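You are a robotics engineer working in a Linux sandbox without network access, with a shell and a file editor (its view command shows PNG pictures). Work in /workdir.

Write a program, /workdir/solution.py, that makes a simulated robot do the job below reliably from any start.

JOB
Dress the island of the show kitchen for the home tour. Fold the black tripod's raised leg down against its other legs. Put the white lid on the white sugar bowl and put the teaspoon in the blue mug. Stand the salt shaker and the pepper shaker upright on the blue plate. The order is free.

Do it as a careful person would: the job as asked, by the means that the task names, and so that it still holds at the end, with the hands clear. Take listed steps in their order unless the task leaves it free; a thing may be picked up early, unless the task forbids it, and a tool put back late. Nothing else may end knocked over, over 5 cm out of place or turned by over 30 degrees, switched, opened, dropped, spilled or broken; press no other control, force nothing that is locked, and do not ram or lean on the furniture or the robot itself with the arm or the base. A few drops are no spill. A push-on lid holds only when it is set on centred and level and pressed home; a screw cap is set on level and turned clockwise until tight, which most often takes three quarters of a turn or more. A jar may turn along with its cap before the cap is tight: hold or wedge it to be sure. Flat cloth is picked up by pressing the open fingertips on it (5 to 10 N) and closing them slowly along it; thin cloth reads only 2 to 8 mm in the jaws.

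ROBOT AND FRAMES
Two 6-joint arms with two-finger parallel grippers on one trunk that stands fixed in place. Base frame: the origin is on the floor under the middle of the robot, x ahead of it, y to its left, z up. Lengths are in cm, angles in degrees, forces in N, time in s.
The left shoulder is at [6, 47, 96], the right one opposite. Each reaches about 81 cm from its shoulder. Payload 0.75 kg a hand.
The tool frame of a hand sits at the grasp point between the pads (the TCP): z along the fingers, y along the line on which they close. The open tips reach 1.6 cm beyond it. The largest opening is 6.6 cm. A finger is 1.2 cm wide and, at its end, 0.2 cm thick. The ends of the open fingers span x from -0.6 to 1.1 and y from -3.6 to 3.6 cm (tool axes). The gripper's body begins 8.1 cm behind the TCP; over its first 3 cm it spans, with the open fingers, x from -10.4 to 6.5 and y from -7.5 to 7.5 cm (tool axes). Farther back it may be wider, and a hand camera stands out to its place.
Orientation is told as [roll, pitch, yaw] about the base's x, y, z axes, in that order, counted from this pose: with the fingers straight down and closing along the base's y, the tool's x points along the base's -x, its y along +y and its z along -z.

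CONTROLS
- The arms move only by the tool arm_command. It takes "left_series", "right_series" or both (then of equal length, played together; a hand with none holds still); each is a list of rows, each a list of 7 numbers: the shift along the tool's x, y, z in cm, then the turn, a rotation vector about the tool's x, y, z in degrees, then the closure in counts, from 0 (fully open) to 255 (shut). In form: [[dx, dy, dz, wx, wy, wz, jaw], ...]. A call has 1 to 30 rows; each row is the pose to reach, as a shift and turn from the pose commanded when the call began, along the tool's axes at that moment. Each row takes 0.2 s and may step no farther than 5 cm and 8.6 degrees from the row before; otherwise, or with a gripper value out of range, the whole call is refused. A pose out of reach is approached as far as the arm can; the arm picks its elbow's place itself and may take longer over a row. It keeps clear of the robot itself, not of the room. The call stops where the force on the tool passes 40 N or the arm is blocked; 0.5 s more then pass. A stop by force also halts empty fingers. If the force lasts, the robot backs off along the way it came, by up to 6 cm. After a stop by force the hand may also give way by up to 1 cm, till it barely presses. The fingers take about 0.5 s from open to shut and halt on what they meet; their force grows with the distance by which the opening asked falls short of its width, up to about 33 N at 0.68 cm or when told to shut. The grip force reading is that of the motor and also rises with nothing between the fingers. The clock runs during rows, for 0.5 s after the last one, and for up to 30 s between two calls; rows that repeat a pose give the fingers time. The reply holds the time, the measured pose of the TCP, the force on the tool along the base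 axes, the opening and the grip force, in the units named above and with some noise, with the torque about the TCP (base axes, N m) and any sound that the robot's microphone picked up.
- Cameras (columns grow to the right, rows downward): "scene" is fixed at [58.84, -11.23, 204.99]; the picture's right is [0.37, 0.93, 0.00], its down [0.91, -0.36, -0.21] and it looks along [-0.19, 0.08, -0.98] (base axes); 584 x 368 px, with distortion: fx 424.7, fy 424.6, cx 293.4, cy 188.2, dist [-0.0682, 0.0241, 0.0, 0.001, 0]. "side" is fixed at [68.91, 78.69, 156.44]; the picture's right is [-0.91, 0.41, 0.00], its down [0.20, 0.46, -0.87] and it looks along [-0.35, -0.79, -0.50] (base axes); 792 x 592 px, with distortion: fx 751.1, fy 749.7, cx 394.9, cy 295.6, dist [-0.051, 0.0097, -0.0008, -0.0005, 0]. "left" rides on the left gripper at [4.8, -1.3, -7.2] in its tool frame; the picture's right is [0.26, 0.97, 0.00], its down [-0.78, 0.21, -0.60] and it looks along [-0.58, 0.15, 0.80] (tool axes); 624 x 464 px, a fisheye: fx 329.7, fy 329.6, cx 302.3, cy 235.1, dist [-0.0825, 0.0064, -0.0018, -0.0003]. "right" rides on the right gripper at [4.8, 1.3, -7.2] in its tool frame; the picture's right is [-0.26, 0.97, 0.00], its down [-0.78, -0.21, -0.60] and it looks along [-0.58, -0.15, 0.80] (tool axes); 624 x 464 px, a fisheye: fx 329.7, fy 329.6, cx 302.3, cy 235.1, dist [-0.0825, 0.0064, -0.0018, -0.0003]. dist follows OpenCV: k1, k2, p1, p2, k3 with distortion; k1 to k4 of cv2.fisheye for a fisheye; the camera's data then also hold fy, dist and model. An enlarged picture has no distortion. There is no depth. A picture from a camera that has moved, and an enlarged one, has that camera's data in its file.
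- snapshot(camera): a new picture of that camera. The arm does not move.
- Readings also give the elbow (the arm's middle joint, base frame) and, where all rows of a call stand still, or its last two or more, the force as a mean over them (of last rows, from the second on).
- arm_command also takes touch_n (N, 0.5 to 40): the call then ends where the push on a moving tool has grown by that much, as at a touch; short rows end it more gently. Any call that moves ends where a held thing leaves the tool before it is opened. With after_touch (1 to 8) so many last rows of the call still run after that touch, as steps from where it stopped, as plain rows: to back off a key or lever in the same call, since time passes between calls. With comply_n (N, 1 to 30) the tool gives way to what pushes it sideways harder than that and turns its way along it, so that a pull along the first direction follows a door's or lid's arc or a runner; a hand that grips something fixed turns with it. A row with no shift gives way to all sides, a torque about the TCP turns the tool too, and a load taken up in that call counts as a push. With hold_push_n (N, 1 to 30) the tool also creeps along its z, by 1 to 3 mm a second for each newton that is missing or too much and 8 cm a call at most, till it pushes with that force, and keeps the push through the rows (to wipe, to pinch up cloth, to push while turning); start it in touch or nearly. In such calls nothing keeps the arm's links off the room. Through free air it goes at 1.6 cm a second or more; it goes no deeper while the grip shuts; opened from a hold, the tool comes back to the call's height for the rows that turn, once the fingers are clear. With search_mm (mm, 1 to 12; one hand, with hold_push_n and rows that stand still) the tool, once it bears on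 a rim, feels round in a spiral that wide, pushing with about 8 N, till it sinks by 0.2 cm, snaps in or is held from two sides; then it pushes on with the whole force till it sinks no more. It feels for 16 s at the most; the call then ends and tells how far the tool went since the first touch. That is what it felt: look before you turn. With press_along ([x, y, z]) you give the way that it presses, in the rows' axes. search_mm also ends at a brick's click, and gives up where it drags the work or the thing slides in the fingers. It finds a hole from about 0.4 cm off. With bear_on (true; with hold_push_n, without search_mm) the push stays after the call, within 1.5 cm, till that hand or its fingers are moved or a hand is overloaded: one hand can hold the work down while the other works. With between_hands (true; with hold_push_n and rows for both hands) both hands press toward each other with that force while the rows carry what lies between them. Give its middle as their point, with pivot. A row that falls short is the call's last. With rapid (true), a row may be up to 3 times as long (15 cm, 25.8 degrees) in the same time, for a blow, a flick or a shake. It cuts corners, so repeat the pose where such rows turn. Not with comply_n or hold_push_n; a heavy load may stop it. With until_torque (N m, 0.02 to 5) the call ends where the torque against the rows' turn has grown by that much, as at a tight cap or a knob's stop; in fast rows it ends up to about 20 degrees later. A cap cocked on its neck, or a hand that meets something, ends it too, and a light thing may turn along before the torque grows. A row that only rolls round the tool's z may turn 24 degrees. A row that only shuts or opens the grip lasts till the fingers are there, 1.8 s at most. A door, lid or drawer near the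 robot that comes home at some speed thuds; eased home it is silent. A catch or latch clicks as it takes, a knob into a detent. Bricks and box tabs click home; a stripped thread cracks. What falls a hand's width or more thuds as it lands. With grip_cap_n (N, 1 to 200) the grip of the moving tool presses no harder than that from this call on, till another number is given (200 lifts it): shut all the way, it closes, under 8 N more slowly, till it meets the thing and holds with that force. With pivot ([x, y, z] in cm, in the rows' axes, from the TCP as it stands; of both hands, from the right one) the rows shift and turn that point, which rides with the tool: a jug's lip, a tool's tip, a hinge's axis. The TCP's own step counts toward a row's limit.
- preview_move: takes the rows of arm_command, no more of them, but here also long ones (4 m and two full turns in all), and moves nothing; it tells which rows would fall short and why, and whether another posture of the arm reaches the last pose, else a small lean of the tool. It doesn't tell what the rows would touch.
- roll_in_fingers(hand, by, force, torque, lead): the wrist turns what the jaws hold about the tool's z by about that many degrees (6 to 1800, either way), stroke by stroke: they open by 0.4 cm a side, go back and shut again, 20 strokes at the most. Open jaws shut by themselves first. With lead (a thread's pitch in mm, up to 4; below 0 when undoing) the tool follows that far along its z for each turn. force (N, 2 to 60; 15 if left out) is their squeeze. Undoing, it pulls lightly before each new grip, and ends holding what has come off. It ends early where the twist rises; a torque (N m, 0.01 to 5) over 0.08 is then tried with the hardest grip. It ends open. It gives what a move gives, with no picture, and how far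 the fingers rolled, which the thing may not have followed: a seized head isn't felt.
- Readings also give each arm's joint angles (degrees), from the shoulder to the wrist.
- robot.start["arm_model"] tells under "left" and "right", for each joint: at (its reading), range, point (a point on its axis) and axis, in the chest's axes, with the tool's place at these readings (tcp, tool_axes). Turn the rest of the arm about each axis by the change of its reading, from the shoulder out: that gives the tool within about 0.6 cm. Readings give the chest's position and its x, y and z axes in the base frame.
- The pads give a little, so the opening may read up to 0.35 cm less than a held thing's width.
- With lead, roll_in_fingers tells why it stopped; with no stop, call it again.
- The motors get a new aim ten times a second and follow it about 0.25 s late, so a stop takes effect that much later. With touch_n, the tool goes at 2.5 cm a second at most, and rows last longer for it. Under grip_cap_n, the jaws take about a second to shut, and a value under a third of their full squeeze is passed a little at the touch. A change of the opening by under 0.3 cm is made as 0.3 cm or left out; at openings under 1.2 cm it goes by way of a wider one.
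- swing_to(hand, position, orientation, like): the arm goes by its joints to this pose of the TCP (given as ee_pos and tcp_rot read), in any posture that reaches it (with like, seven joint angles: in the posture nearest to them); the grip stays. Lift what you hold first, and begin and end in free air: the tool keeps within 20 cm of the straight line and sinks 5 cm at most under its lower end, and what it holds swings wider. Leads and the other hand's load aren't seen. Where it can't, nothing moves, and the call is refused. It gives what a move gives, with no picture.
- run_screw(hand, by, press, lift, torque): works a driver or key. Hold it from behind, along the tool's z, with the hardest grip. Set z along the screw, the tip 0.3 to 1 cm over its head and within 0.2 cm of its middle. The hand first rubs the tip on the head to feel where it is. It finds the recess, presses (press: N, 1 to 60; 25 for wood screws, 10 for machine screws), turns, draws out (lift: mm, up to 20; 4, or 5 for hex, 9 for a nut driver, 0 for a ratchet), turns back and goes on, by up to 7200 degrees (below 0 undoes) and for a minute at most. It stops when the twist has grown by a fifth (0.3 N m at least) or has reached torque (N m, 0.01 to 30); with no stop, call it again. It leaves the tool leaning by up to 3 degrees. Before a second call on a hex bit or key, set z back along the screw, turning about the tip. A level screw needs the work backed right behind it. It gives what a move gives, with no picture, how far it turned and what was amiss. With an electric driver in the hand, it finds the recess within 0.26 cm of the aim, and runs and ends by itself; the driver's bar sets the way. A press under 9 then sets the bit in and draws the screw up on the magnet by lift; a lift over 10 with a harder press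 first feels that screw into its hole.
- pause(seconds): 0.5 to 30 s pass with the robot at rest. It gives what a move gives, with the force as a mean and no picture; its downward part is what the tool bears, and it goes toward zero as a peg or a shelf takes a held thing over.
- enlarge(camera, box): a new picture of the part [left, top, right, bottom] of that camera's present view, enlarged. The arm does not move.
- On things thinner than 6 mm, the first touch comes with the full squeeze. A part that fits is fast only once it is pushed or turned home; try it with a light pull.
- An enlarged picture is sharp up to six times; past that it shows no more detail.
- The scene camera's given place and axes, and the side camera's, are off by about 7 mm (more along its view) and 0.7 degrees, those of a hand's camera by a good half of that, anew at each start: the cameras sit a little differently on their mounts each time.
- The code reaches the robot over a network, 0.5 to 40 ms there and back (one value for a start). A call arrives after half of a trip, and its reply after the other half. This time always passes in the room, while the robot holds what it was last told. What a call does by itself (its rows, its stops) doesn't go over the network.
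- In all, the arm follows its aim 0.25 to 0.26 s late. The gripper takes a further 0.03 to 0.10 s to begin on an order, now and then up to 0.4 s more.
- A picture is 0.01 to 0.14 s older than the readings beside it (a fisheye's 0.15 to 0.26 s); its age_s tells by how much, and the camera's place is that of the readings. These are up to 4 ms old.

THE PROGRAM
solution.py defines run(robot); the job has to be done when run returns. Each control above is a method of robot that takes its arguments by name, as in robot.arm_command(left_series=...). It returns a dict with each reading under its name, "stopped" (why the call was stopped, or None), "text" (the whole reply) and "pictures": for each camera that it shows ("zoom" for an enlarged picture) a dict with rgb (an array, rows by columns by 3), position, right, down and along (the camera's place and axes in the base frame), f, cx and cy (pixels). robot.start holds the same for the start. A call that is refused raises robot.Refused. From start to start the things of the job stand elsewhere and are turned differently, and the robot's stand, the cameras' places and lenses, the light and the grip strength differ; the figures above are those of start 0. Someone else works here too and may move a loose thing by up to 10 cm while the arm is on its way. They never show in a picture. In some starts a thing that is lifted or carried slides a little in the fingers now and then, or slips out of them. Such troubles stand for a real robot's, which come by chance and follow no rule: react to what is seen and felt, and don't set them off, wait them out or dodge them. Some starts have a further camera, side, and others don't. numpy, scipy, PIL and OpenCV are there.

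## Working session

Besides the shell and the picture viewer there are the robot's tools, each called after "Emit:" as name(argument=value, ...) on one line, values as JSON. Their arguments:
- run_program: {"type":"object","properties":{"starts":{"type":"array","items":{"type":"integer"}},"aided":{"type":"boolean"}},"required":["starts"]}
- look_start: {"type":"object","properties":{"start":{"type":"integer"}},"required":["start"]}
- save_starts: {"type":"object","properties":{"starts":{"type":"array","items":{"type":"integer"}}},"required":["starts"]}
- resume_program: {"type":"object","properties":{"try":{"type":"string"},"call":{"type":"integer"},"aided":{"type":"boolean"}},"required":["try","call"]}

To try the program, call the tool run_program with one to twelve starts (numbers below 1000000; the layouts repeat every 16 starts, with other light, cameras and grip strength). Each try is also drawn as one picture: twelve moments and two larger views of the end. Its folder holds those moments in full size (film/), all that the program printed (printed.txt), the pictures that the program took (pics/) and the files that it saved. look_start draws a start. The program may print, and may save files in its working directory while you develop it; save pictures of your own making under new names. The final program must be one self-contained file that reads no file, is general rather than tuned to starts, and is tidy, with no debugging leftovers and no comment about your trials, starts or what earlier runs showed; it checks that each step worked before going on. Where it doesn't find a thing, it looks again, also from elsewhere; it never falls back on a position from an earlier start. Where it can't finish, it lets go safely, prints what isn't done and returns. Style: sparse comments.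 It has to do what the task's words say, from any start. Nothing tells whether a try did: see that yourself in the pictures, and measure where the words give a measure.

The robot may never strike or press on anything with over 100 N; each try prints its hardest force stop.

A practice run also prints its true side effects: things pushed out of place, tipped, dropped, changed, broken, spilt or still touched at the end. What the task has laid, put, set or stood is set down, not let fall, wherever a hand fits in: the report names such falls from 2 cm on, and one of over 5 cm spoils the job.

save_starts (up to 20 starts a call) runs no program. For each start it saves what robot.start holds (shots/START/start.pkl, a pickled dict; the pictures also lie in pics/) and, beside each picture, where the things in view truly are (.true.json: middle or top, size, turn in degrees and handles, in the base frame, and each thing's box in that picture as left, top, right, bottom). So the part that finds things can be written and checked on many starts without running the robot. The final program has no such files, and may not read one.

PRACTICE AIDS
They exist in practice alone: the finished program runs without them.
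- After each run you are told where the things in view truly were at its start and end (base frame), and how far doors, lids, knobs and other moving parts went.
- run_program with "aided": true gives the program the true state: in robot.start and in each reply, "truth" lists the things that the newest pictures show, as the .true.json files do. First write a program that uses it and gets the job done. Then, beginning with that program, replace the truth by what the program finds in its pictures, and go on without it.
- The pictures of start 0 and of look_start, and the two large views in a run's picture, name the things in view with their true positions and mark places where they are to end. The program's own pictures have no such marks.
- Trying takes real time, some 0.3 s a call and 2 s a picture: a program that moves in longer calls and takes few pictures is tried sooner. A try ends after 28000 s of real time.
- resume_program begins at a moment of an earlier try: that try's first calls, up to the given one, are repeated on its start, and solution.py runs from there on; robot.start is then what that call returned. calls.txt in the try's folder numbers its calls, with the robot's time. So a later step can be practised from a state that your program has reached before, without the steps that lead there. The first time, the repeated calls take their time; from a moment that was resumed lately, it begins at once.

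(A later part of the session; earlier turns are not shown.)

```bash
cd /workdir; ls runs runs/002_start0 runs/002_start0/pics runs/002_start0/film; cat runs/002_start0/calls.txt; sed "s/'truth': \[.*\]/TRUTH/" runs/002_start0/printed.txt | cut -c1-700 | grep -v '^left\|^chest' | head -90
```

```text
runs:
002_start0

runs/002_start0:
calls.txt
film
film.png
pics
printed.txt
solution.py

runs/002_start0/film:
00_0s.png
01_0s.png
02_0s.png
03_5s.png
04_5s.png
05_5s.png
06_5s.png
07_5s.png
08_5s.png
09_5s.png
10_5s.png
11_5s.png

runs/002_start0/pics:
000_left.json
000_left.png
000_right.json
000_right.png
000_scene.json
000_scene.png
000_side.json
000_side.png
001_zoom.json
001_zoom.png
002_zoom.json
002_zoom.png
003_zoom.json
003_zoom.png
004_zoom.json
004_zoom.png
005_zoom.json
005_zoom.png
006_zoom.json
006_zoom.png
007_zoom.json
007_zoom.png
008_zoom.json
008_zoom.png
010_right.json
010_right.png
1 0.1 s enlarge
2 0.1 s enlarge
3 0.2 s enlarge
4 0.2 s enlarge
5 0.3 s enlarge
6 0.3 s enlarge
7 0.4 s enlarge
8 0.4 s enlarge
9 2.0 s arm_command
10 2.0 s snapshot
11 2.1 s preview_move
12 2.1 s preview_move
13 3.1 s pause
14 4.3 s swing_to
15 5.5 s arm_command
['third tripod leg', 'sugar bowl lid', 'sugar bowl', 'teaspoon', 'mug blue', 'pepper shaker', 'side plate', 'salt shaker', 'second tripod leg', 'first tripod leg', 'phone tripod', 'tripod extension', 'mug']
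1.2188372611999512 ['zoom'] {'position': array([ 68.91,  78.69, 156.44]), 'right': array([-0.9127,  0.4087,  0.    ]), 'down': array([ 0.2049,  0.4575, -0.8653]), 'along': array([-0.3536, -0.7897, -0.5013]), 'f': 3370.2, 'cx': 1228.4, 'cy': 363.9, 'age_s': 0.115, 'rgb': (588, 792, 3)} None
0.8736422061920166 ['zoom'] {'position': array([ 68.91,  78.69, 156.44]), 'right': array([-0.9127,  0.4087,  0.    ]), 'down': array([ 0.2049,  0.4575, -0.8653]), 'along': array([-0.3536, -0.7897, -0.5013]), 'f': 4884.5, 'cx': 1144.5, 'cy': 395.4, 'age_s': 0.109, 'rgb': (588, 792, 3)} None
0.7646660804748535 ['zoom'] {'position': array([ 68.91,  78.69, 156.44]), 'right': array([-0.9127,  0.4087,  0.    ]), 'down': array([ 0.2049,  0.4575, -0.8653]), 'along': array([-0.3536, -0.7897, -0.5013]), 'f': 3140.7, 'cx': 667.8, 'cy': 317.2, 'age_s': 0.092, 'rgb': (588, 792, 3)} None
0.7922194004058838 ['zoom'] {'position': array([ 68.91,  78.69, 156.44]), 'right': array([-0.9127,  0.4087,  0.    ]), 'down': array([ 0.2049,  0.4575, -0.8653]), 'along': array([-0.3536, -0.7897, -0.5013]), 'f': 2789.6, 'cx': 1219.0, 'cy': 32.7, 'age_s': 0.076, 'rgb': (588, 792, 3)} None
0.8346712589263916 ['zoom'] {'position': array([ 68.91,  78.69, 156.44]), 'right': array([-0.9127,  0.4087,  0.    ]), 'down': array([ 0.2049,  0.4575, -0.8653]), 'along': array([-0.3536, -0.7897, -0.5013]), 'f': 2181.2, 'cx': 468.6, 'cy': -187.6, 'age_s': 0.069, 'rgb': (588, 792, 3)} None
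0.48363637924194336 ['zoom'] {'position': array([ 58.84, -11.23, 204.99]), 'right': array([0.3677, 0.9299, 0.    ]), 'down': array([ 0.9095, -0.3597, -0.2082]), 'along': array([-0.1936,  0.0766, -0.9781]), 'f': 1145.1, 'cx': 603.1, 'cy': -31.9, 'age_s': 0.078, 'rgb': (372, 584, 3)} None
0.4443964958190918 ['zoom'] {'position': array([ 58.84, -11.23, 204.99]), 'right': array([0.3677, 0.9299, 0.    ]), 'down': array([ 0.9095, -0.3597, -0.2082]), 'along': array([-0.1936,  0.0766, -0.9781]), 'f': 844.8, 'cx': 349.3, 'cy': 56.1, 'age_s': 0.118, 'rgb': (372, 584, 3)} None
0.9297523498535156 ['zoom'] {'position': array([ 22.95, -20.87, 127.08]), 'right': array([ 0.2551,  0.9668, -0.01  ]), 'down': array([ 0.78  , -0.1998,  0.5931]), 'along': array([ 0.5715, -0.159 , -0.8051]), 'f': 1887.4, 'cx': 577.4, 'cy': 744.4, 'age_s': 0.182, 'rgb': (624, 624, 3)} None
5.72 times; it has an f, cx and cy of its own
['stopped', 'text', '5.72 times; it has an f, cx and cy of its own', 'truth', 'pictures']
1.08746337890625 ['stopped', 'text', 'clock', 'left_ee_pos', 'left_tcp_rot', 'left_contact_force', 'left_moment', 'left_finger_gap', 'left_grasp_force', 'left_joint angles', 'left_elbow', 'right_ee_pos', 'right_tcp_rot', 'right_contact_force', 'right_moment', 'right_finger_gap', 'right_grasp_force', 'right_joint angles', 'right_elbow', "right joints allow a turn about the tool's z of", 'chest position', 'chest axes', 'truth', 'pictures'] []
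clock: 2.0
right_ee_pos: [32.41, -22.34, 119.91]
right_tcp_rot: [0.0, 0.0, 0.0]
right_contact_force: [-12.4, -10.5, -15.9]
right_moment: [0.2, -0.26, -0.06]
right_finger_gap: 6.6
right_grasp_force: 0.0
right_joint angles: [43.1, 8.3, 0.0, 51.6, 0.0, 120.2, 43.0]
right_elbow: [13.52, -39.99, 124.81]
right joints allow a turn about the tool's z of: [130.0, -210.0]
1.0598201751708984 ['stopped', 'text', 'taken', 'truth', 'pictures'] ['right']
taken
0.2068920135498047 {'stopped': None, 'text': 'right hand would fall short: row 1 (row 1: joint 5 at its end (1 is at the shoulder); short by 55.0 cm and 0.0 degrees; no clear posture reaches the last pose from here)', 'right hand would fall short': 'row 1 (row 1: joint 5 at its end (1 is at the shoulder); short by 55.0 cm and 0.0 degrees; no clear posture reaches the last pose from here)', TRUTH, 'pictures': {}}
0.11462831497192383 {'stopped': None, 'text': 'right hand would fall short: row 1 (row 1: joint 5 at its end (1 is at the shoulder); short by 5.0 cm and 0.0 degrees; no clear posture reaches the last pose from here; it does with the tool turned by [21.0, -21.0, 0.0] degrees about the base axes)', 'right hand would fall short': 'row 1 (row 1: joint 5 at its end (1 is at the shoulder); short by 5.0 cm and 0.0 degrees; no clear posture reaches the last pose from here; it does with the tool turned by [21.0, -21.0, 0.0] degrees about the base axes)', TRUTH, 'pictures': {}}
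0.5667695999145508 {'stopped': None, 'text': 'clock: 3.1\nleft_ee_pos: [30.09, 46.96, 119.48]\nleft_tcp_rot: [-0.1, 0.3, 0.1]\nleft_contact_force: [-2.0, -0.9, -4.4]\nleft_mean force: [-2.71, -1.52, -4.68]\nleft_moment: [0.08, -0.25, 0.06]\nleft_finger_gap: 6.6\nleft_grasp_force: 0.1\nleft_joint angles: [0.0, -16.5, 0.0, 80.9, 0.1, 116.0, 0.2]\nleft_elbow: [3.19, 47.01, 126.49]\nright_ee_pos: [32.47, -22.32, 119.98]\nright_tcp_rot: [0.0, 0.1, 0.0]\nright_contact_force: [-12.4, -10.6, -14.7]\nright_mean force: [-12.45, -10.42, -15.6]\nright_moment: [0.14, -0.31, -0.05]\nright_finger_gap: 6.6\nright_grasp_force: 0.0\nright_joint angles: [42.9, 8.5, 0.0, 51.1, 0.1, 120.5, 42.9]\nright_elbow: [1
0.9940810203552246 {'stopped': None, 'text': 'clock: 4.3\nleft_ee_pos: [30.1, 46.96, 119.49]\nleft_tcp_rot: [-0.1, 0.3, 0.1]\nleft_contact_force: [-3.0, -0.9, -3.7]\nleft_moment: [0.1, -0.25, 0.09]\nleft_finger_gap: 6.6\nleft_grasp_force: 0.1\nleft_joint angles: [0.0, -16.5, 0.0, 80.8, 0.1, 116.1, 0.1]\nleft_elbow: [3.19, 47.01, 126.49]\nright_ee_pos: [39.91, -29.88, 117.95]\nright_tcp_rot: [0.1, 0.3, 19.6]\nright_contact_force: [-1.7, 0.0, 3.7]\nright_moment: [-0.14, 0.35, 0.01]\nright_finger_gap: 6.6\nright_grasp_force: 0.0\nright_joint angles: [26.7, 10.5, 0.0, 52.8, 0.2, 117.1, 7.1]\nright_elbow: [16.09, -41.9, 124.42]\nchest position: [0.01, -0.01, 96.01]\nchest axes: [[1.0, 0.0, 0.0], 
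0.6554195880889893 ['stopped', 'text', 'clock', 'left_ee_pos', 'left_tcp_rot', 'left_contact_force', 'left_mean force', 'left_moment', 'left_finger_gap', 'left_grasp_force', 'left_joint angles', 'left_elbow', 'right_ee_pos', 'right_tcp_rot', 'right_contact_force', 'right_mean force', 'right_moment', 'right_finger_gap', 'right_grasp_force', 'right_joint angles', 'right_elbow', "left joints allow a turn about the tool's z of", "right joints allow a turn about the tool's z of", 'chest position', 'chest axes', 'truth', 'pictures'] []
clock: 5.5
right_ee_pos: [40.03, -29.98, 117.85]
right_tcp_rot: [0.0, 0.4, 20.0]
right_contact_force: [2.4, 2.3, 8.1]
right_mean force: [0.06, 1.05, 5.43]
right_moment: [-0.23, 0.29, -0.02]
right_finger_gap: 0.0
right_grasp_force: 25.7
right_joint angles: [26.6, 10.5, 0.0, 52.9, 0.1, 117.0, 6.6]
right_elbow: [16.09, -41.9, 124.42]
right joints allow a turn about the tool's z of: [160.0, -180.0]
/workdir/runs/002_start0 ['.link', 'solution.py', 'printed.txt', 'pics'] True
```

```bash
cd /workdir; cat > dev/mont.py <<'E'
import sys,cv2,numpy as np
def mont(ims,out,cols=3,w=520):
    ims=[cv2.imread(i) if isinstance(i,str) else i for i in ims]
    ims=[cv2.resize(i,(w,int(i.shape[0]*w/i.shape[1])),interpolation=cv2.INTER_AREA) for i in ims]
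    h=max(i.shape[0] for i in ims)
    ims=[cv2.copyMakeBorder(i,0,h-i.shape[0],0,0,0) for i in ims]
    while len(ims)%cols: ims.append(np.zeros_like(ims[0]))
    cv2.imwrite(out,np.vstack([np.hstack(ims[r:r+cols]) for r in range(0,len(ims),cols)]))
if __name__=='__main__':
    mont(sys.argv[4:],sys.argv[1],int(sys.argv[2]),int(sys.argv[3]))
E
python3 dev/mont.py dev/m.png 2 760 runs/002_start0/pics/00[1-8]_zoom.png
```

```text
(no output)
```

View /workdir/dev/m.png

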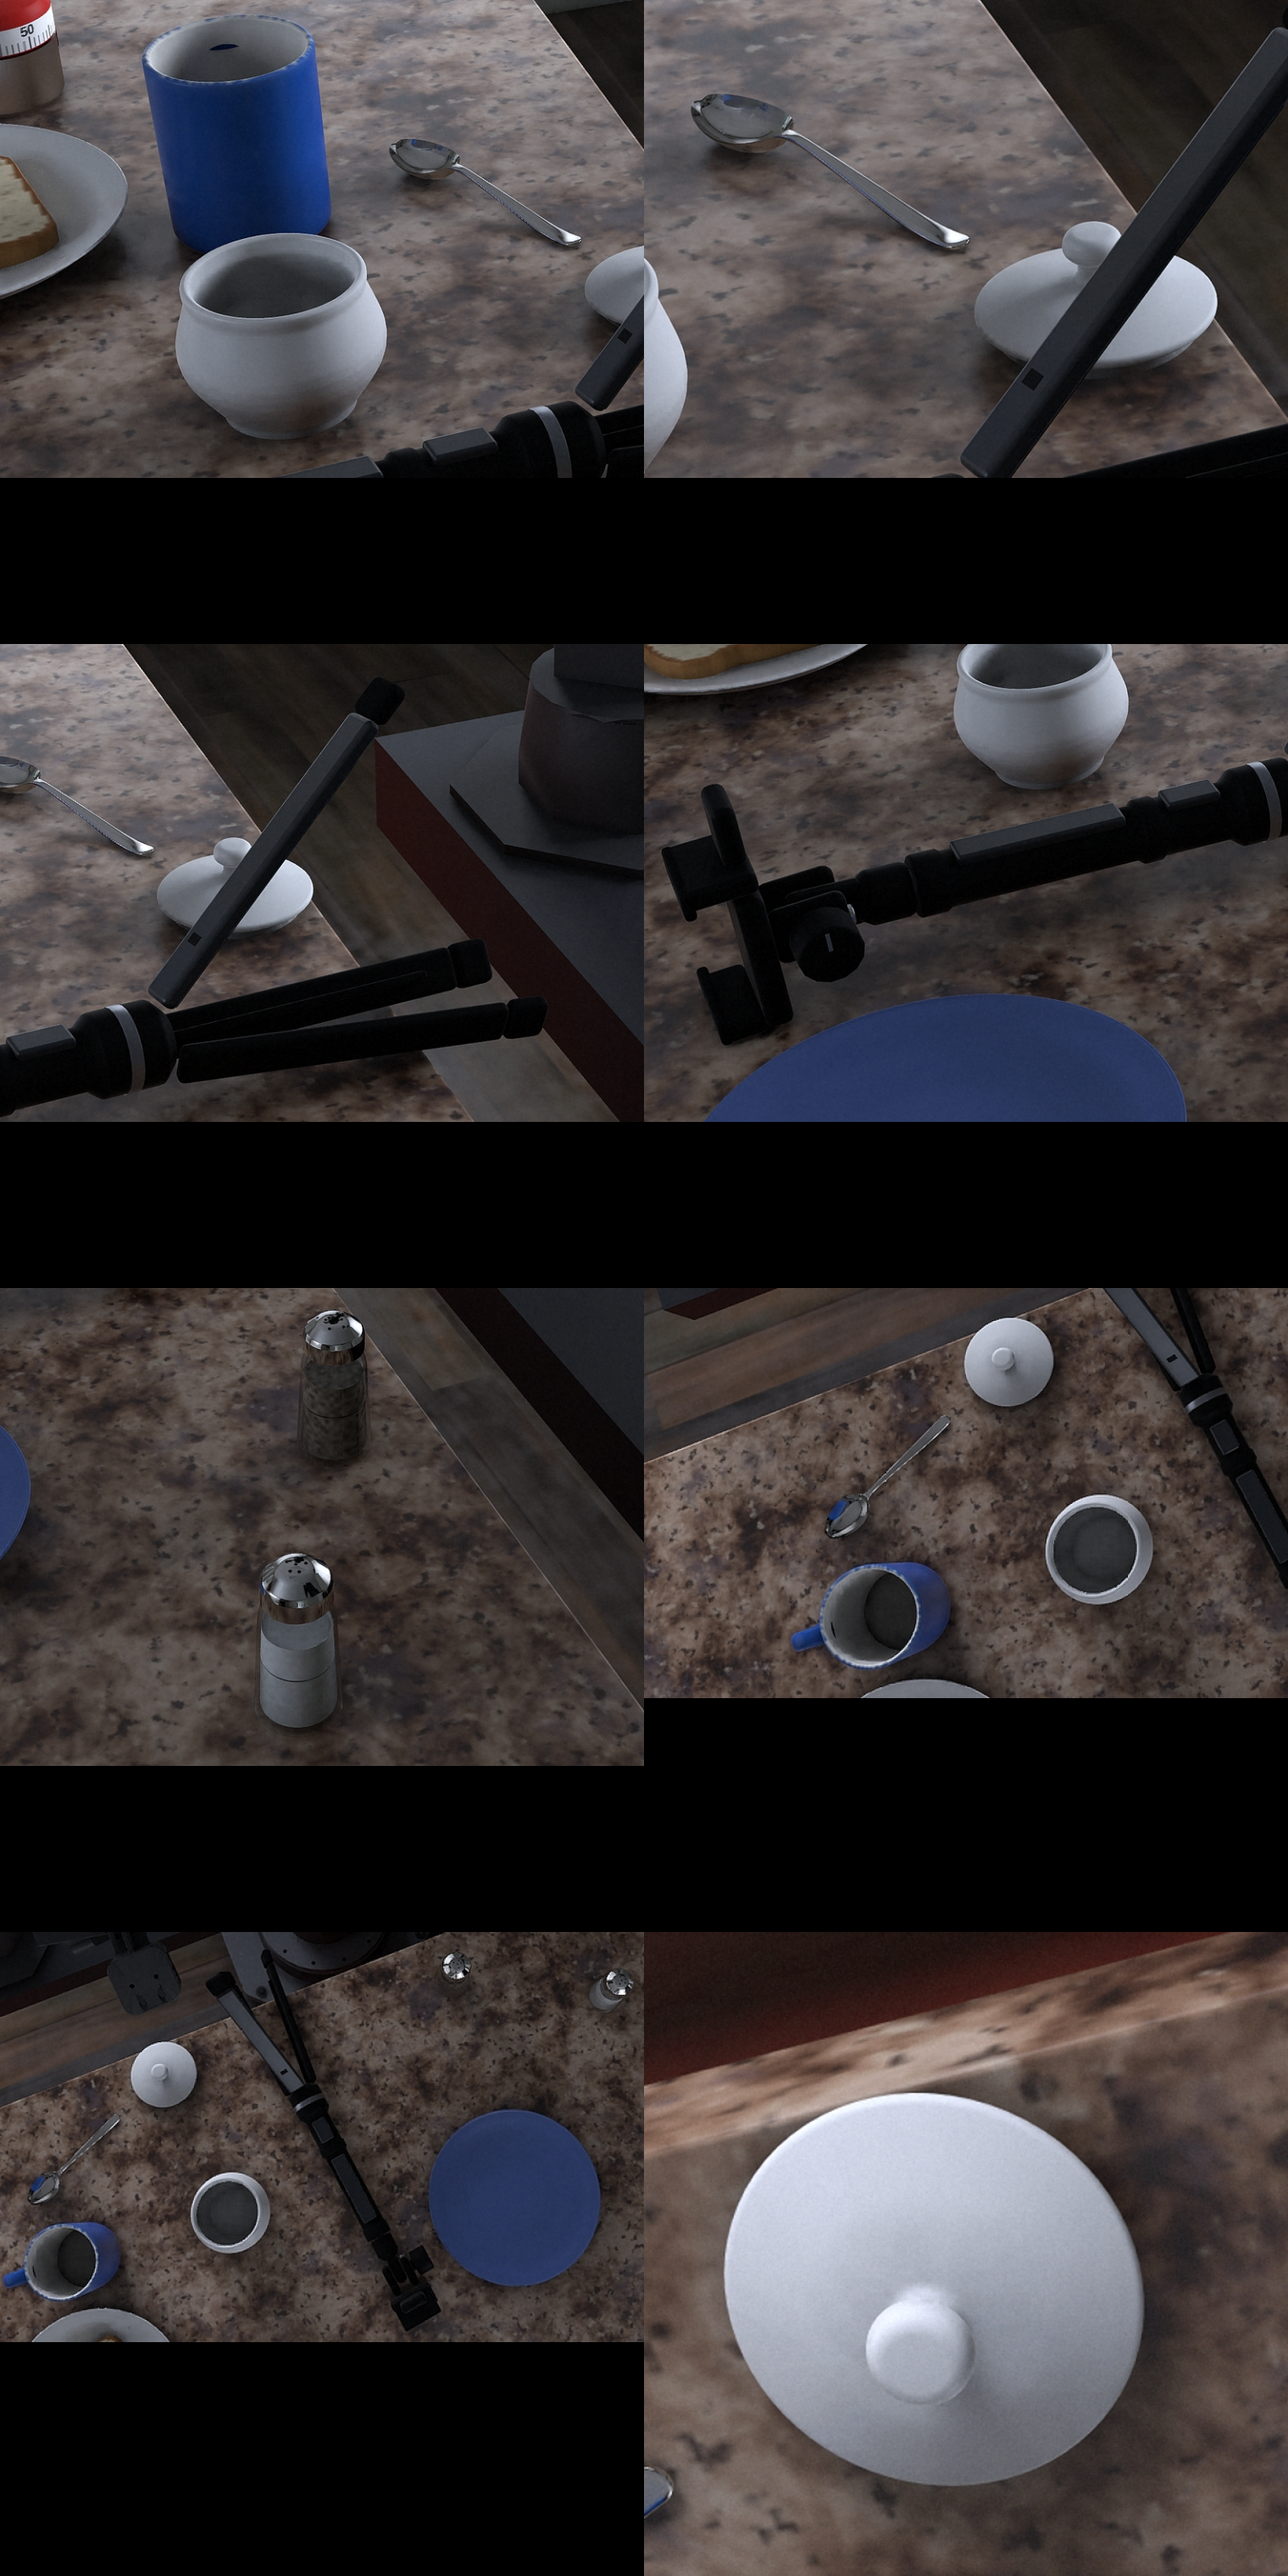

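```bash
cd /workdir; cat > dev/base.py <<'E'
import numpy as np, cv2, pickle, json, glob, os
from scipy.spatial.transform import Rotation as Rot
np.set_printoptions(precision=2,suppress=True,linewidth=160)
R0=np.diag([-1.,1,-1]); TOP=91.5
def rx(a): return Rot.from_euler('x',a,degrees=True).as_matrix()
def ry(a): return Rot.from_euler('y',a,degrees=True).as_matrix()
def rz(a): return Rot.from_euler('z',a,degrees=True).as_matrix()
def rv(v): return Rot.from_rotvec(v,degrees=True).as_matrix()
def vr(R): return Rot.from_matrix(R).as_rotvec(degrees=True)
def from_rpy(a): return Rot.from_euler('xyz',a,degrees=True).as_matrix()@R0
def to_rpy(R): return Rot.from_matrix(R@R0).as_euler('xyz',degrees=True)
def hand_rot(az,tilt,roll=0): return rz(az)@ry(-tilt)@R0@rz(roll)
SH={'left':np.array([6,47,96.]),'right':np.array([6,-47,96.])}
L1,L2,L3,OFF=30.585,30.0,20.0,11.22
C=np.array([[0,0,1],[0,1,0],[-1,0,0.]])
def canon(side,q):
    s=1 if side=='right' else -1
    return np.array([s*q[0],q[1],q[3],s*q[4],q[5],s*q[6]])
def uncanon(side,c):
    s=1 if side=='right' else -1
    return [s*c[0],c[1],0,c[2],s*c[3],c[4],s*c[5]]
def fk(side,c,full=False):
    A=rz(c[0]); e=SH[side]+A@ry(c[1]+OFF)@[0,0,L1]
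    F=A@ry(c[1]+c[2]-90); w=e+F@[L2,0,0]
    G=F@rx(c[3]); H=G@ry(c[4]); R=H@rx(c[5])@C
    p=w+R[:,2]*L3
    if full: return p,R,np.array([SH[side],SH[side],e,w,w,w]),np.array([[0,0,1],A[:,1],A[:,1],F[:,0],G[:,1],H[:,0]])
    return p,R
def ik(side,p,R):
    w=np.asarray(p)-R[:,2]*L3-SH[side]; r=np.hypot(w[0],w[1]); d=np.linalg.norm(w)
    if d>L1+L2-0.05: return None
    psi=np.degrees(np.arctan2(w[1],w[0]))
    a=np.degrees(np.arccos((L1**2+d*d-L2**2)/(2*L1*d))); b=np.degrees(np.arccos((d*d-L1**2-L2**2)/(2*L1*L2)))
    q2=np.degrees(np.arctan2(r,w[2]))-a-OFF; q4=b+OFF
    M=(rz(psi)@ry(q2+q4-90)).T@R@C.T
    e=Rot.from_matrix(M).as_euler('XYX',degrees=True)
    c=np.array([psi,q2,q4,*e])
    if q2>70 or q4>178 or e[1]>126 or abs(e[0])>175 or abs(e[2])>175: return None
    return c
class Cam:
    def __init__(s,d):
        s.p=np.array(d['position'],float); s.R=np.array([d['right'],d['down'],d['along']],float).T
        u,_,v=np.linalg.svd(s.R); s.R=u@v
        s.f=np.array([d['f'],d.get('fy',d['f'])]); s.c=np.array([d['cx'],d['cy']]); s.model=d.get('model','pin'); s.dist=np.array(d.get('dist',[0]*5),float); s.rgb=d.get('rgb')
        s.K=np.array([[s.f[0],0,s.c[0]],[0,s.f[1],s.c[1]],[0,0,1]])
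    def proj(s,P):
        P=np.asarray(P,float); X=(P-s.p)@s.R; x,y,z=X[...,0],X[...,1],X[...,2]; k=s.dist
        if s.model=='fisheye':
            r=np.hypot(x,y)+1e-12; t=np.arctan2(r,z); t2=t*t; g=t*(1+t2*(k[0]+t2*(k[1]+t2*(k[2]+t2*k[3]))))/r
            g=np.where(t<1.5,g,1e4); u,v=x*g,y*g
        else:
            z=np.maximum(z,1e-6); x,y=x/z,y/z; r2=np.minimum(x*x+y*y,3); g=1+r2*(k[0]+r2*(k[1]+r2*k[4]))
            u=x*g+2*k[2]*x*y+k[3]*(r2+2*x*x); v=y*g+k[2]*(r2+2*y*y)+2*k[3]*x*y
        return np.stack([u,v],-1)*s.f+s.c
    def local(s,uv):
        uv=np.asarray(uv,float).reshape(-1,1,2)
        if s.model=='fisheye':
            m=(uv[:,0]-s.c)/s.f; r=np.linalg.norm(m,axis=1)+1e-12; t=r.copy(); k=s.dist
            for _ in range(12):
                t2=t*t; t=np.minimum(r/(1+t2*(k[0]+t2*(k[1]+t2*(k[2]+t2*k[3])))),1.5)
            return np.c_[m*(np.sin(t)/r)[:,None],np.cos(t)]
        m=cv2.undistortPoints(uv,s.K,s.dist)[:,0]; d=np.c_[m,np.ones(len(m))]
        return d/np.linalg.norm(d,axis=1)[:,None]
    def rays(s,uv): return s.local(uv)@s.R.T
    def onz(s,uv,z):
        d=s.rays(uv); return s.p+d*((z-s.p[2])/d[:,2])[:,None]
def load(path):
    d=json.load(open(path[:-4]+'.json')); d['rgb']=cv2.imread(path)[:,:,::-1].copy(); return Cam(d)
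def ortho(cam,x0,x1,y0,y1,res,z=TOP):
    X,Y=np.meshgrid(np.arange(x0,x1,res),np.arange(y0,y1,res),indexing='ij')
    uv=cam.proj(np.stack([X,Y,np.full_like(X,z)],-1)).astype(np.float32); h,w=cam.rgb.shape[:2]
    ok=(uv[...,0]>1)&(uv[...,0]<w-2)&(uv[...,1]>1)&(uv[...,1]<h-2)
    return cv2.remap(cam.rgb,uv[...,0],uv[...,1],cv2.INTER_LINEAR),ok
def slim(r): return {k:v for k,v in r.items() if k not in('pictures',)}
E
cat > solution.py <<'E'
import sys; sys.path.insert(0,'/workdir/dev')
from base import *
def run(robot):
    log=[]; rng=np.random.default_rng(int(abs(robot.start['pictures']['scene']['position'][0])*100))
    def swing(side,p,R):
        c=ik(side,p,R)
        return robot.swing_to(hand=side,position=list(map(float,p)),orientation=list(map(float,to_rpy(R))),like=list(map(float,uncanon(side,c))))
    def park(side):
        s=1 if side=='left' else -1
        swing(side,[23,s*64,120],hand_rot(s*45,0))
    park('left'); park('right')
    sc=robot.snapshot(camera='scene')['pictures']['scene']; tiles=[]
    h,w=sc['rgb'].shape[:2]; cam=Cam(sc)
    for i in range(3):
        for j in range(3):
            box=[w*j/3,h*i/3,w*(j+1)/3,h*(i+1)/3]
            tiles.append(robot.enlarge(camera='scene',box=box)['pictures']['zoom'])
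    for side,n in (('left',26),('right',14)):
        k=0; s=1 if side=='left' else -1
        while k<n:
            p=np.array([rng.uniform(32,72),rng.uniform(-5,55)*s,rng.uniform(109,118) if side=='left' else rng.uniform(116,120)])
            if side=='right' and (p[1]<-30 and p[0]>50): continue
            if p[0]<46 and p[2]<116 and abs(p[1]-5)<25: continue
            az=np.degrees(np.arctan2(p[1]-47*s,p[0]-6))+rng.uniform(-40,40)
            R=hand_rot(az,rng.uniform(-10,45),rng.choice([0,0,rng.uniform(-150,150)]))
            c=ik(side,p,R)
            if c is None or c[2]<25 or c[4]>122: continue
            up=p+[0,0,4]
            try:
                r=swing(side,p,R)
            except robot.Refused as e: print('refused',e); k+=1; continue
            r=robot.pause(seconds=0.5); pic=robot.snapshot(camera=side)['pictures'][side]
            log.append(dict(side=side,p=p,R=R,r=slim(r),pic=pic)); k+=1
        park(side)
    pickle.dump(dict(scene=sc,tiles=tiles,log=log,truth=robot.start.get('truth')),open('data.pkl','wb'))
E
python3 - <<'E'
import sys; sys.path.insert(0,'/workdir/dev')
from base import *
for side,q,p,o in [('right',[26.6, 10.5, 0.0, 52.9, 0.1, 117.0, 6.6],[40.03, -29.98, 117.85],[0,.4,20]),('left',[0.1,-16.53,0,80.91,-.03,116.01,.15],[30.1,46.96,119.46],[0,.3,.1])]:
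    P,R=fk(side,canon(side,q)); print(P,p,to_rpy(R),o,ik(side,p,from_rpy(o)))
E
```

```text
[ 39.97 -29.96 117.85] [40.03, -29.98, 117.85] [ 0.04  0.41 20.05] [0, 0.4, 20] [ 26.55  10.62  52.73   0.05 117.05   6.57]
[ 30.08  46.97 119.43] [30.1, 46.96, 119.46] [0.03 0.39 0.06] [0, 0.3, 0.1] [ -0.09 -16.53  80.84  -0.   115.99  -0.19]
```

Emit:
run_program(starts=[7,9], aided=true)

```text
start 7: the program ran to its end; ended at 130 s after 134 calls; force stops 0; side effects: none; picture: runs/003_start7/film.png
truly, at the start (base frame, cm): third tripod leg middle [38.1, 2.7, 102.1], turned to 45.0 degrees (shut 0.0, open 52.0); sugar bowl lid middle [55.7, -9.6, 93.3], turned -1.0 degrees; sugar bowl middle [70.5, -9.9, 94.7], turned 163.0 degrees; teaspoon middle [37.9, -6.1, 92.2], turned -117.0 degrees; mug blue top [51.3, -25.6, 92.2], turned -116.0 degrees; pepper shaker middle [43.9, 23.8, 95.9], turned 72.0 degrees; side plate top [62.4, 30.2, 92.1], turned 8.0 degrees; salt shaker middle [36.2, 24.9, 95.9], turned -59.0 degrees; mug middle [50.5, -27.2, 96.2], turned -116.0 degrees; dial middle [62.5, -45.0, 96.3], turned to 0.0 degrees (shut 0.0, open 355.0); kitchen timer middle [62.5, -45.0, 93.2], turned -90.0 degrees; price card middle [62.5, -61.0, 96.2], turned -93.0 degrees; side plate middle [62.4, 30.2, 92.5], turned 8.0 degrees
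truly, at the end (base frame, cm): third tripod leg middle [38.1, 2.7, 102.1], turned to 45.0 degrees (shut 0.0, open 52.0); sugar bowl lid middle [55.7, -9.6, 93.3], turned -1.0 degrees; sugar bowl middle [70.5, -9.9, 94.7], turned 163.0 degrees; teaspoon middle [37.9, -6.1, 92.2], turned -117.0 degrees; mug blue top [51.3, -25.6, 92.2], turned -116.0 degrees; pepper shaker middle [43.9, 23.8, 95.9], turned 72.0 degrees; side plate top [62.4, 30.2, 92.1], turned 8.0 degrees; salt shaker middle [36.2, 24.9, 95.9], turned -59.0 degrees
truly, parts that move: third tripod leg turns from 0 (shut) to 52 (open) degrees: 45 at the start, 45 to 45 on the way, 45 at the end; dial turns from 0 (shut) to 355 (open) degrees: 0 at the start, 0 to 0 on the way, 0 at the end; first tripod leg turns from 0 (shut) to 52 (open) degrees: 7.7 at the start, 7.7 to 7.7 on the way, 7.7 at the end; second tripod leg turns from 0 (shut) to 52 (open) degrees: 2.2 at the start, 2.2 to 2.2 on the way, 2.2 at the end; tripod extension slides from 0 (shut) to 150 (open) mm: 0 at the start, 0 to 0 on the way, 0 at the end; tripod thumb screw turns from 0 (shut) to 120 (open) degrees: 0 at the start, 0 to 0 on the way, 0 at the end; phone clamp jaw slides from 0 (shut) to 28 (open) mm: -0 at the start, -0 to -0 on the way, -0 at the end; tripod head turns from 0 (shut) to 85 (open) degrees: 85 at the start, 85 to 85 on the way, 85 at the end

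start 9: the program ran to its end; ended at 119 s after 134 calls; force stops 0; side effects: none; picture: runs/003_start9/film.png
truly, at the start (base frame, cm): third tripod leg middle [38.1, -7.3, 102.1], turned to 45.0 degrees (shut 0.0, open 52.0); sugar bowl lid middle [44.8, -15.6, 93.3], turned -124.0 degrees; sugar bowl middle [70.4, -16.9, 94.7], turned -168.0 degrees; teaspoon middle [38.1, -33.6, 92.2], turned 30.0 degrees; mug blue top [52.2, -29.3, 92.2], turned -81.0 degrees; pepper shaker middle [40.7, 18.6, 95.9], turned -20.0 degrees; side plate top [57.8, 28.4, 92.1], turned 103.0 degrees; salt shaker middle [41.7, 32.0, 95.9], turned -134.0 degrees; first tripod leg middle [35.4, -3.5, 93.0], turned to 7.7 degrees (shut 0.0, open 52.0); mug middle [52.5, -31.1, 96.2], turned -81.0 degrees; second tripod leg middle [35.8, -7.8, 92.8], turned to 2.2 degrees (shut 0.0, open 52.0); dial middle [62.5, -55.0, 96.3], turned to 0.0 degrees (shut 0.0, open 355.0); kitchen timer middle [62.5, -55.0, 93.2], turned -90.0 degrees; phone tripod middle [54.1, -4.0, 94.8], turned 97.0 degrees; tripod extension middle [59.0, -3.5, 95.1], slid to 0.0 (shut 0.0, open 15.0); price card middle [62.5, -71.0, 96.2], turned -93.0 degrees
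truly, at the end (base frame, cm): third tripod leg middle [38.1, -7.3, 102.1], turned to 45.0 degrees (shut 0.0, open 52.0); sugar bowl lid middle [44.8, -15.6, 93.3], turned -124.0 degrees; sugar bowl middle [70.4, -16.9, 94.7], turned -168.0 degrees; teaspoon middle [38.1, -33.6, 92.2], turned 30.0 degrees; mug blue top [52.2, -29.3, 92.2], turned -81.0 degrees; pepper shaker middle [40.7, 18.6, 95.9], turned -20.0 degrees; side plate top [57.8, 28.4, 92.1], turned 103.0 degrees; salt shaker middle [41.7, 32.0, 95.9], turned -134.0 degrees
truly, parts that move: third tripod leg turns from 0 (shut) to 52 (open) degrees: 45 at the start, 45 to 45 on the way, 45 at the end; first tripod leg turns from 0 (shut) to 52 (open) degrees: 7.7 at the start, 7.7 to 7.7 on the way, 7.7 at the end; second tripod leg turns from 0 (shut) to 52 (open) degrees: 2.2 at the start, 2.2 to 2.2 on the way, 2.2 at the end; dial turns from 0 (shut) to 355 (open) degrees: 0 at the start, 0 to 0 on the way, 0 at the end; tripod extension slides from 0 (shut) to 150 (open) mm: 0 at the start, 0 to 0 on the way, 0 at the end; tripod thumb screw turns from 0 (shut) to 120 (open) degrees: 0 at the start, 0 to 0 on the way, 0 at the end; phone clamp jaw slides from 0 (shut) to 28 (open) mm: -0 at the start, -0 to -0 on the way, -0 at the end; tripod head turns from 0 (shut) to 85 (open) degrees: 85 at the start, 85 to 85 on the way, 85 at the end
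```

```bash
cd /workdir; cat > dev/reg1.py <<'E'
import sys; sys.path.insert(0,'/workdir/dev')
from base import *
from mont import mont
D=pickle.load(open(sys.argv[1]+'/data.pkl','rb'))
X0,X1,Y0,Y1,RES=20,100,-70,90,0.1
M=np.zeros((800,1600,3),np.uint8)
for t in D['tiles']:
    o,ok=ortho(Cam(t),X0,X1,Y0,Y1,RES); M[ok]=o[ok]
cv2.imwrite('dev/map.png',M[:,:,::-1])
mont([l['pic']['rgb'][:,:,::-1] for l in D['log'][::4]][:9],'dev/m.png',3,480)
for l in D['log'][:12]:
    r=l['r'];s=l['side']; print(np.array(r[s+'_ee_pos'])-l['p'],vr(from_rpy(r[s+'_tcp_rot'])@l['R'].T),r[s+'_mean force'],np.array(r[s+'_joint angles']))
E
python3 dev/reg1.py runs/003_start7
```

```text
[ 0.25 -0.06 -0.77] [0.75 1.57 0.39] [10.1, -3.97, 7.59] [ 30.2 -31.5   0.  115.5 -19.4  59.2  29.2]
[-0.06 -0.09 -0.53] [ 0.    0.75 -0.37] [-17.35, 0.71, -10.53] [  4.8  11.    0.   67.4 -11.4  85.5  33.8]
[ 0.51 -0.32 -1.68] [1.75 1.45 0.31] [10.09, -10.19, 6.28] [ 47.8   1.    0.   78.1  10.1  70.6 -18.1]
[ 0.26 -0.16 -1.33] [0.06 2.1  0.  ] [14.24, -3.17, 5.49] [  8.8 -13.1   0.  106.4 -21.5  52.6  34. ]
[ 0.25  0.15 -0.64] [0.04 1.32 0.17] [11.94, 1.85, 4.35] [-23.5 -33.1   0.  122.1  34.9  63.7 -55.8]
[-0.17  0.15 -0.81] [ 0.52  1.18 -0.07] [-15.05, 5.92, -6.35] [ 17.5  11.8   0.   73.8  13.9  52.9 -20.2]
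[ 0.56  0.03 -0.86] [0.01 1.37 0.15] [12.85, -0.95, 7.0] [ -4.6 -17.4   0.   94.4  22.8  83.3 -47.2]
[-0.04  0.12 -0.65] [0.59 0.83 0.12] [-9.74, 7.69, -5.66] [ 34.5   9.2   0.   70.2  -7.6  68.1 135.9]
[ 0.41 -0.03 -1.31] [-0.07  2.1  -0.15] [13.72, -0.14, 4.89] [ -4.8 -13.2   0.  102.4  27.1  59.6 -42.9]
[-0.05  0.06 -0.37] [ 0.13  0.45 -0.22] [-11.48, 5.95, -7.91] [ 23.8   5.9   0.   72.7  -1.4 104.1 -32.4]
[ 0.4  -0.11 -1.49] [0.88 2.05 0.24] [14.22, -5.53, 6.66] [ 24.9  -6.8   0.   94.8 -17.2  60.9  29.3]
[-0.09 -0.07 -0.38] [ 0.11  0.65 -0.1 ] [-12.31, -2.28, -9.42] [-5.9 -5.1  0.  85.2 -8.2 87.4 31.3]
```

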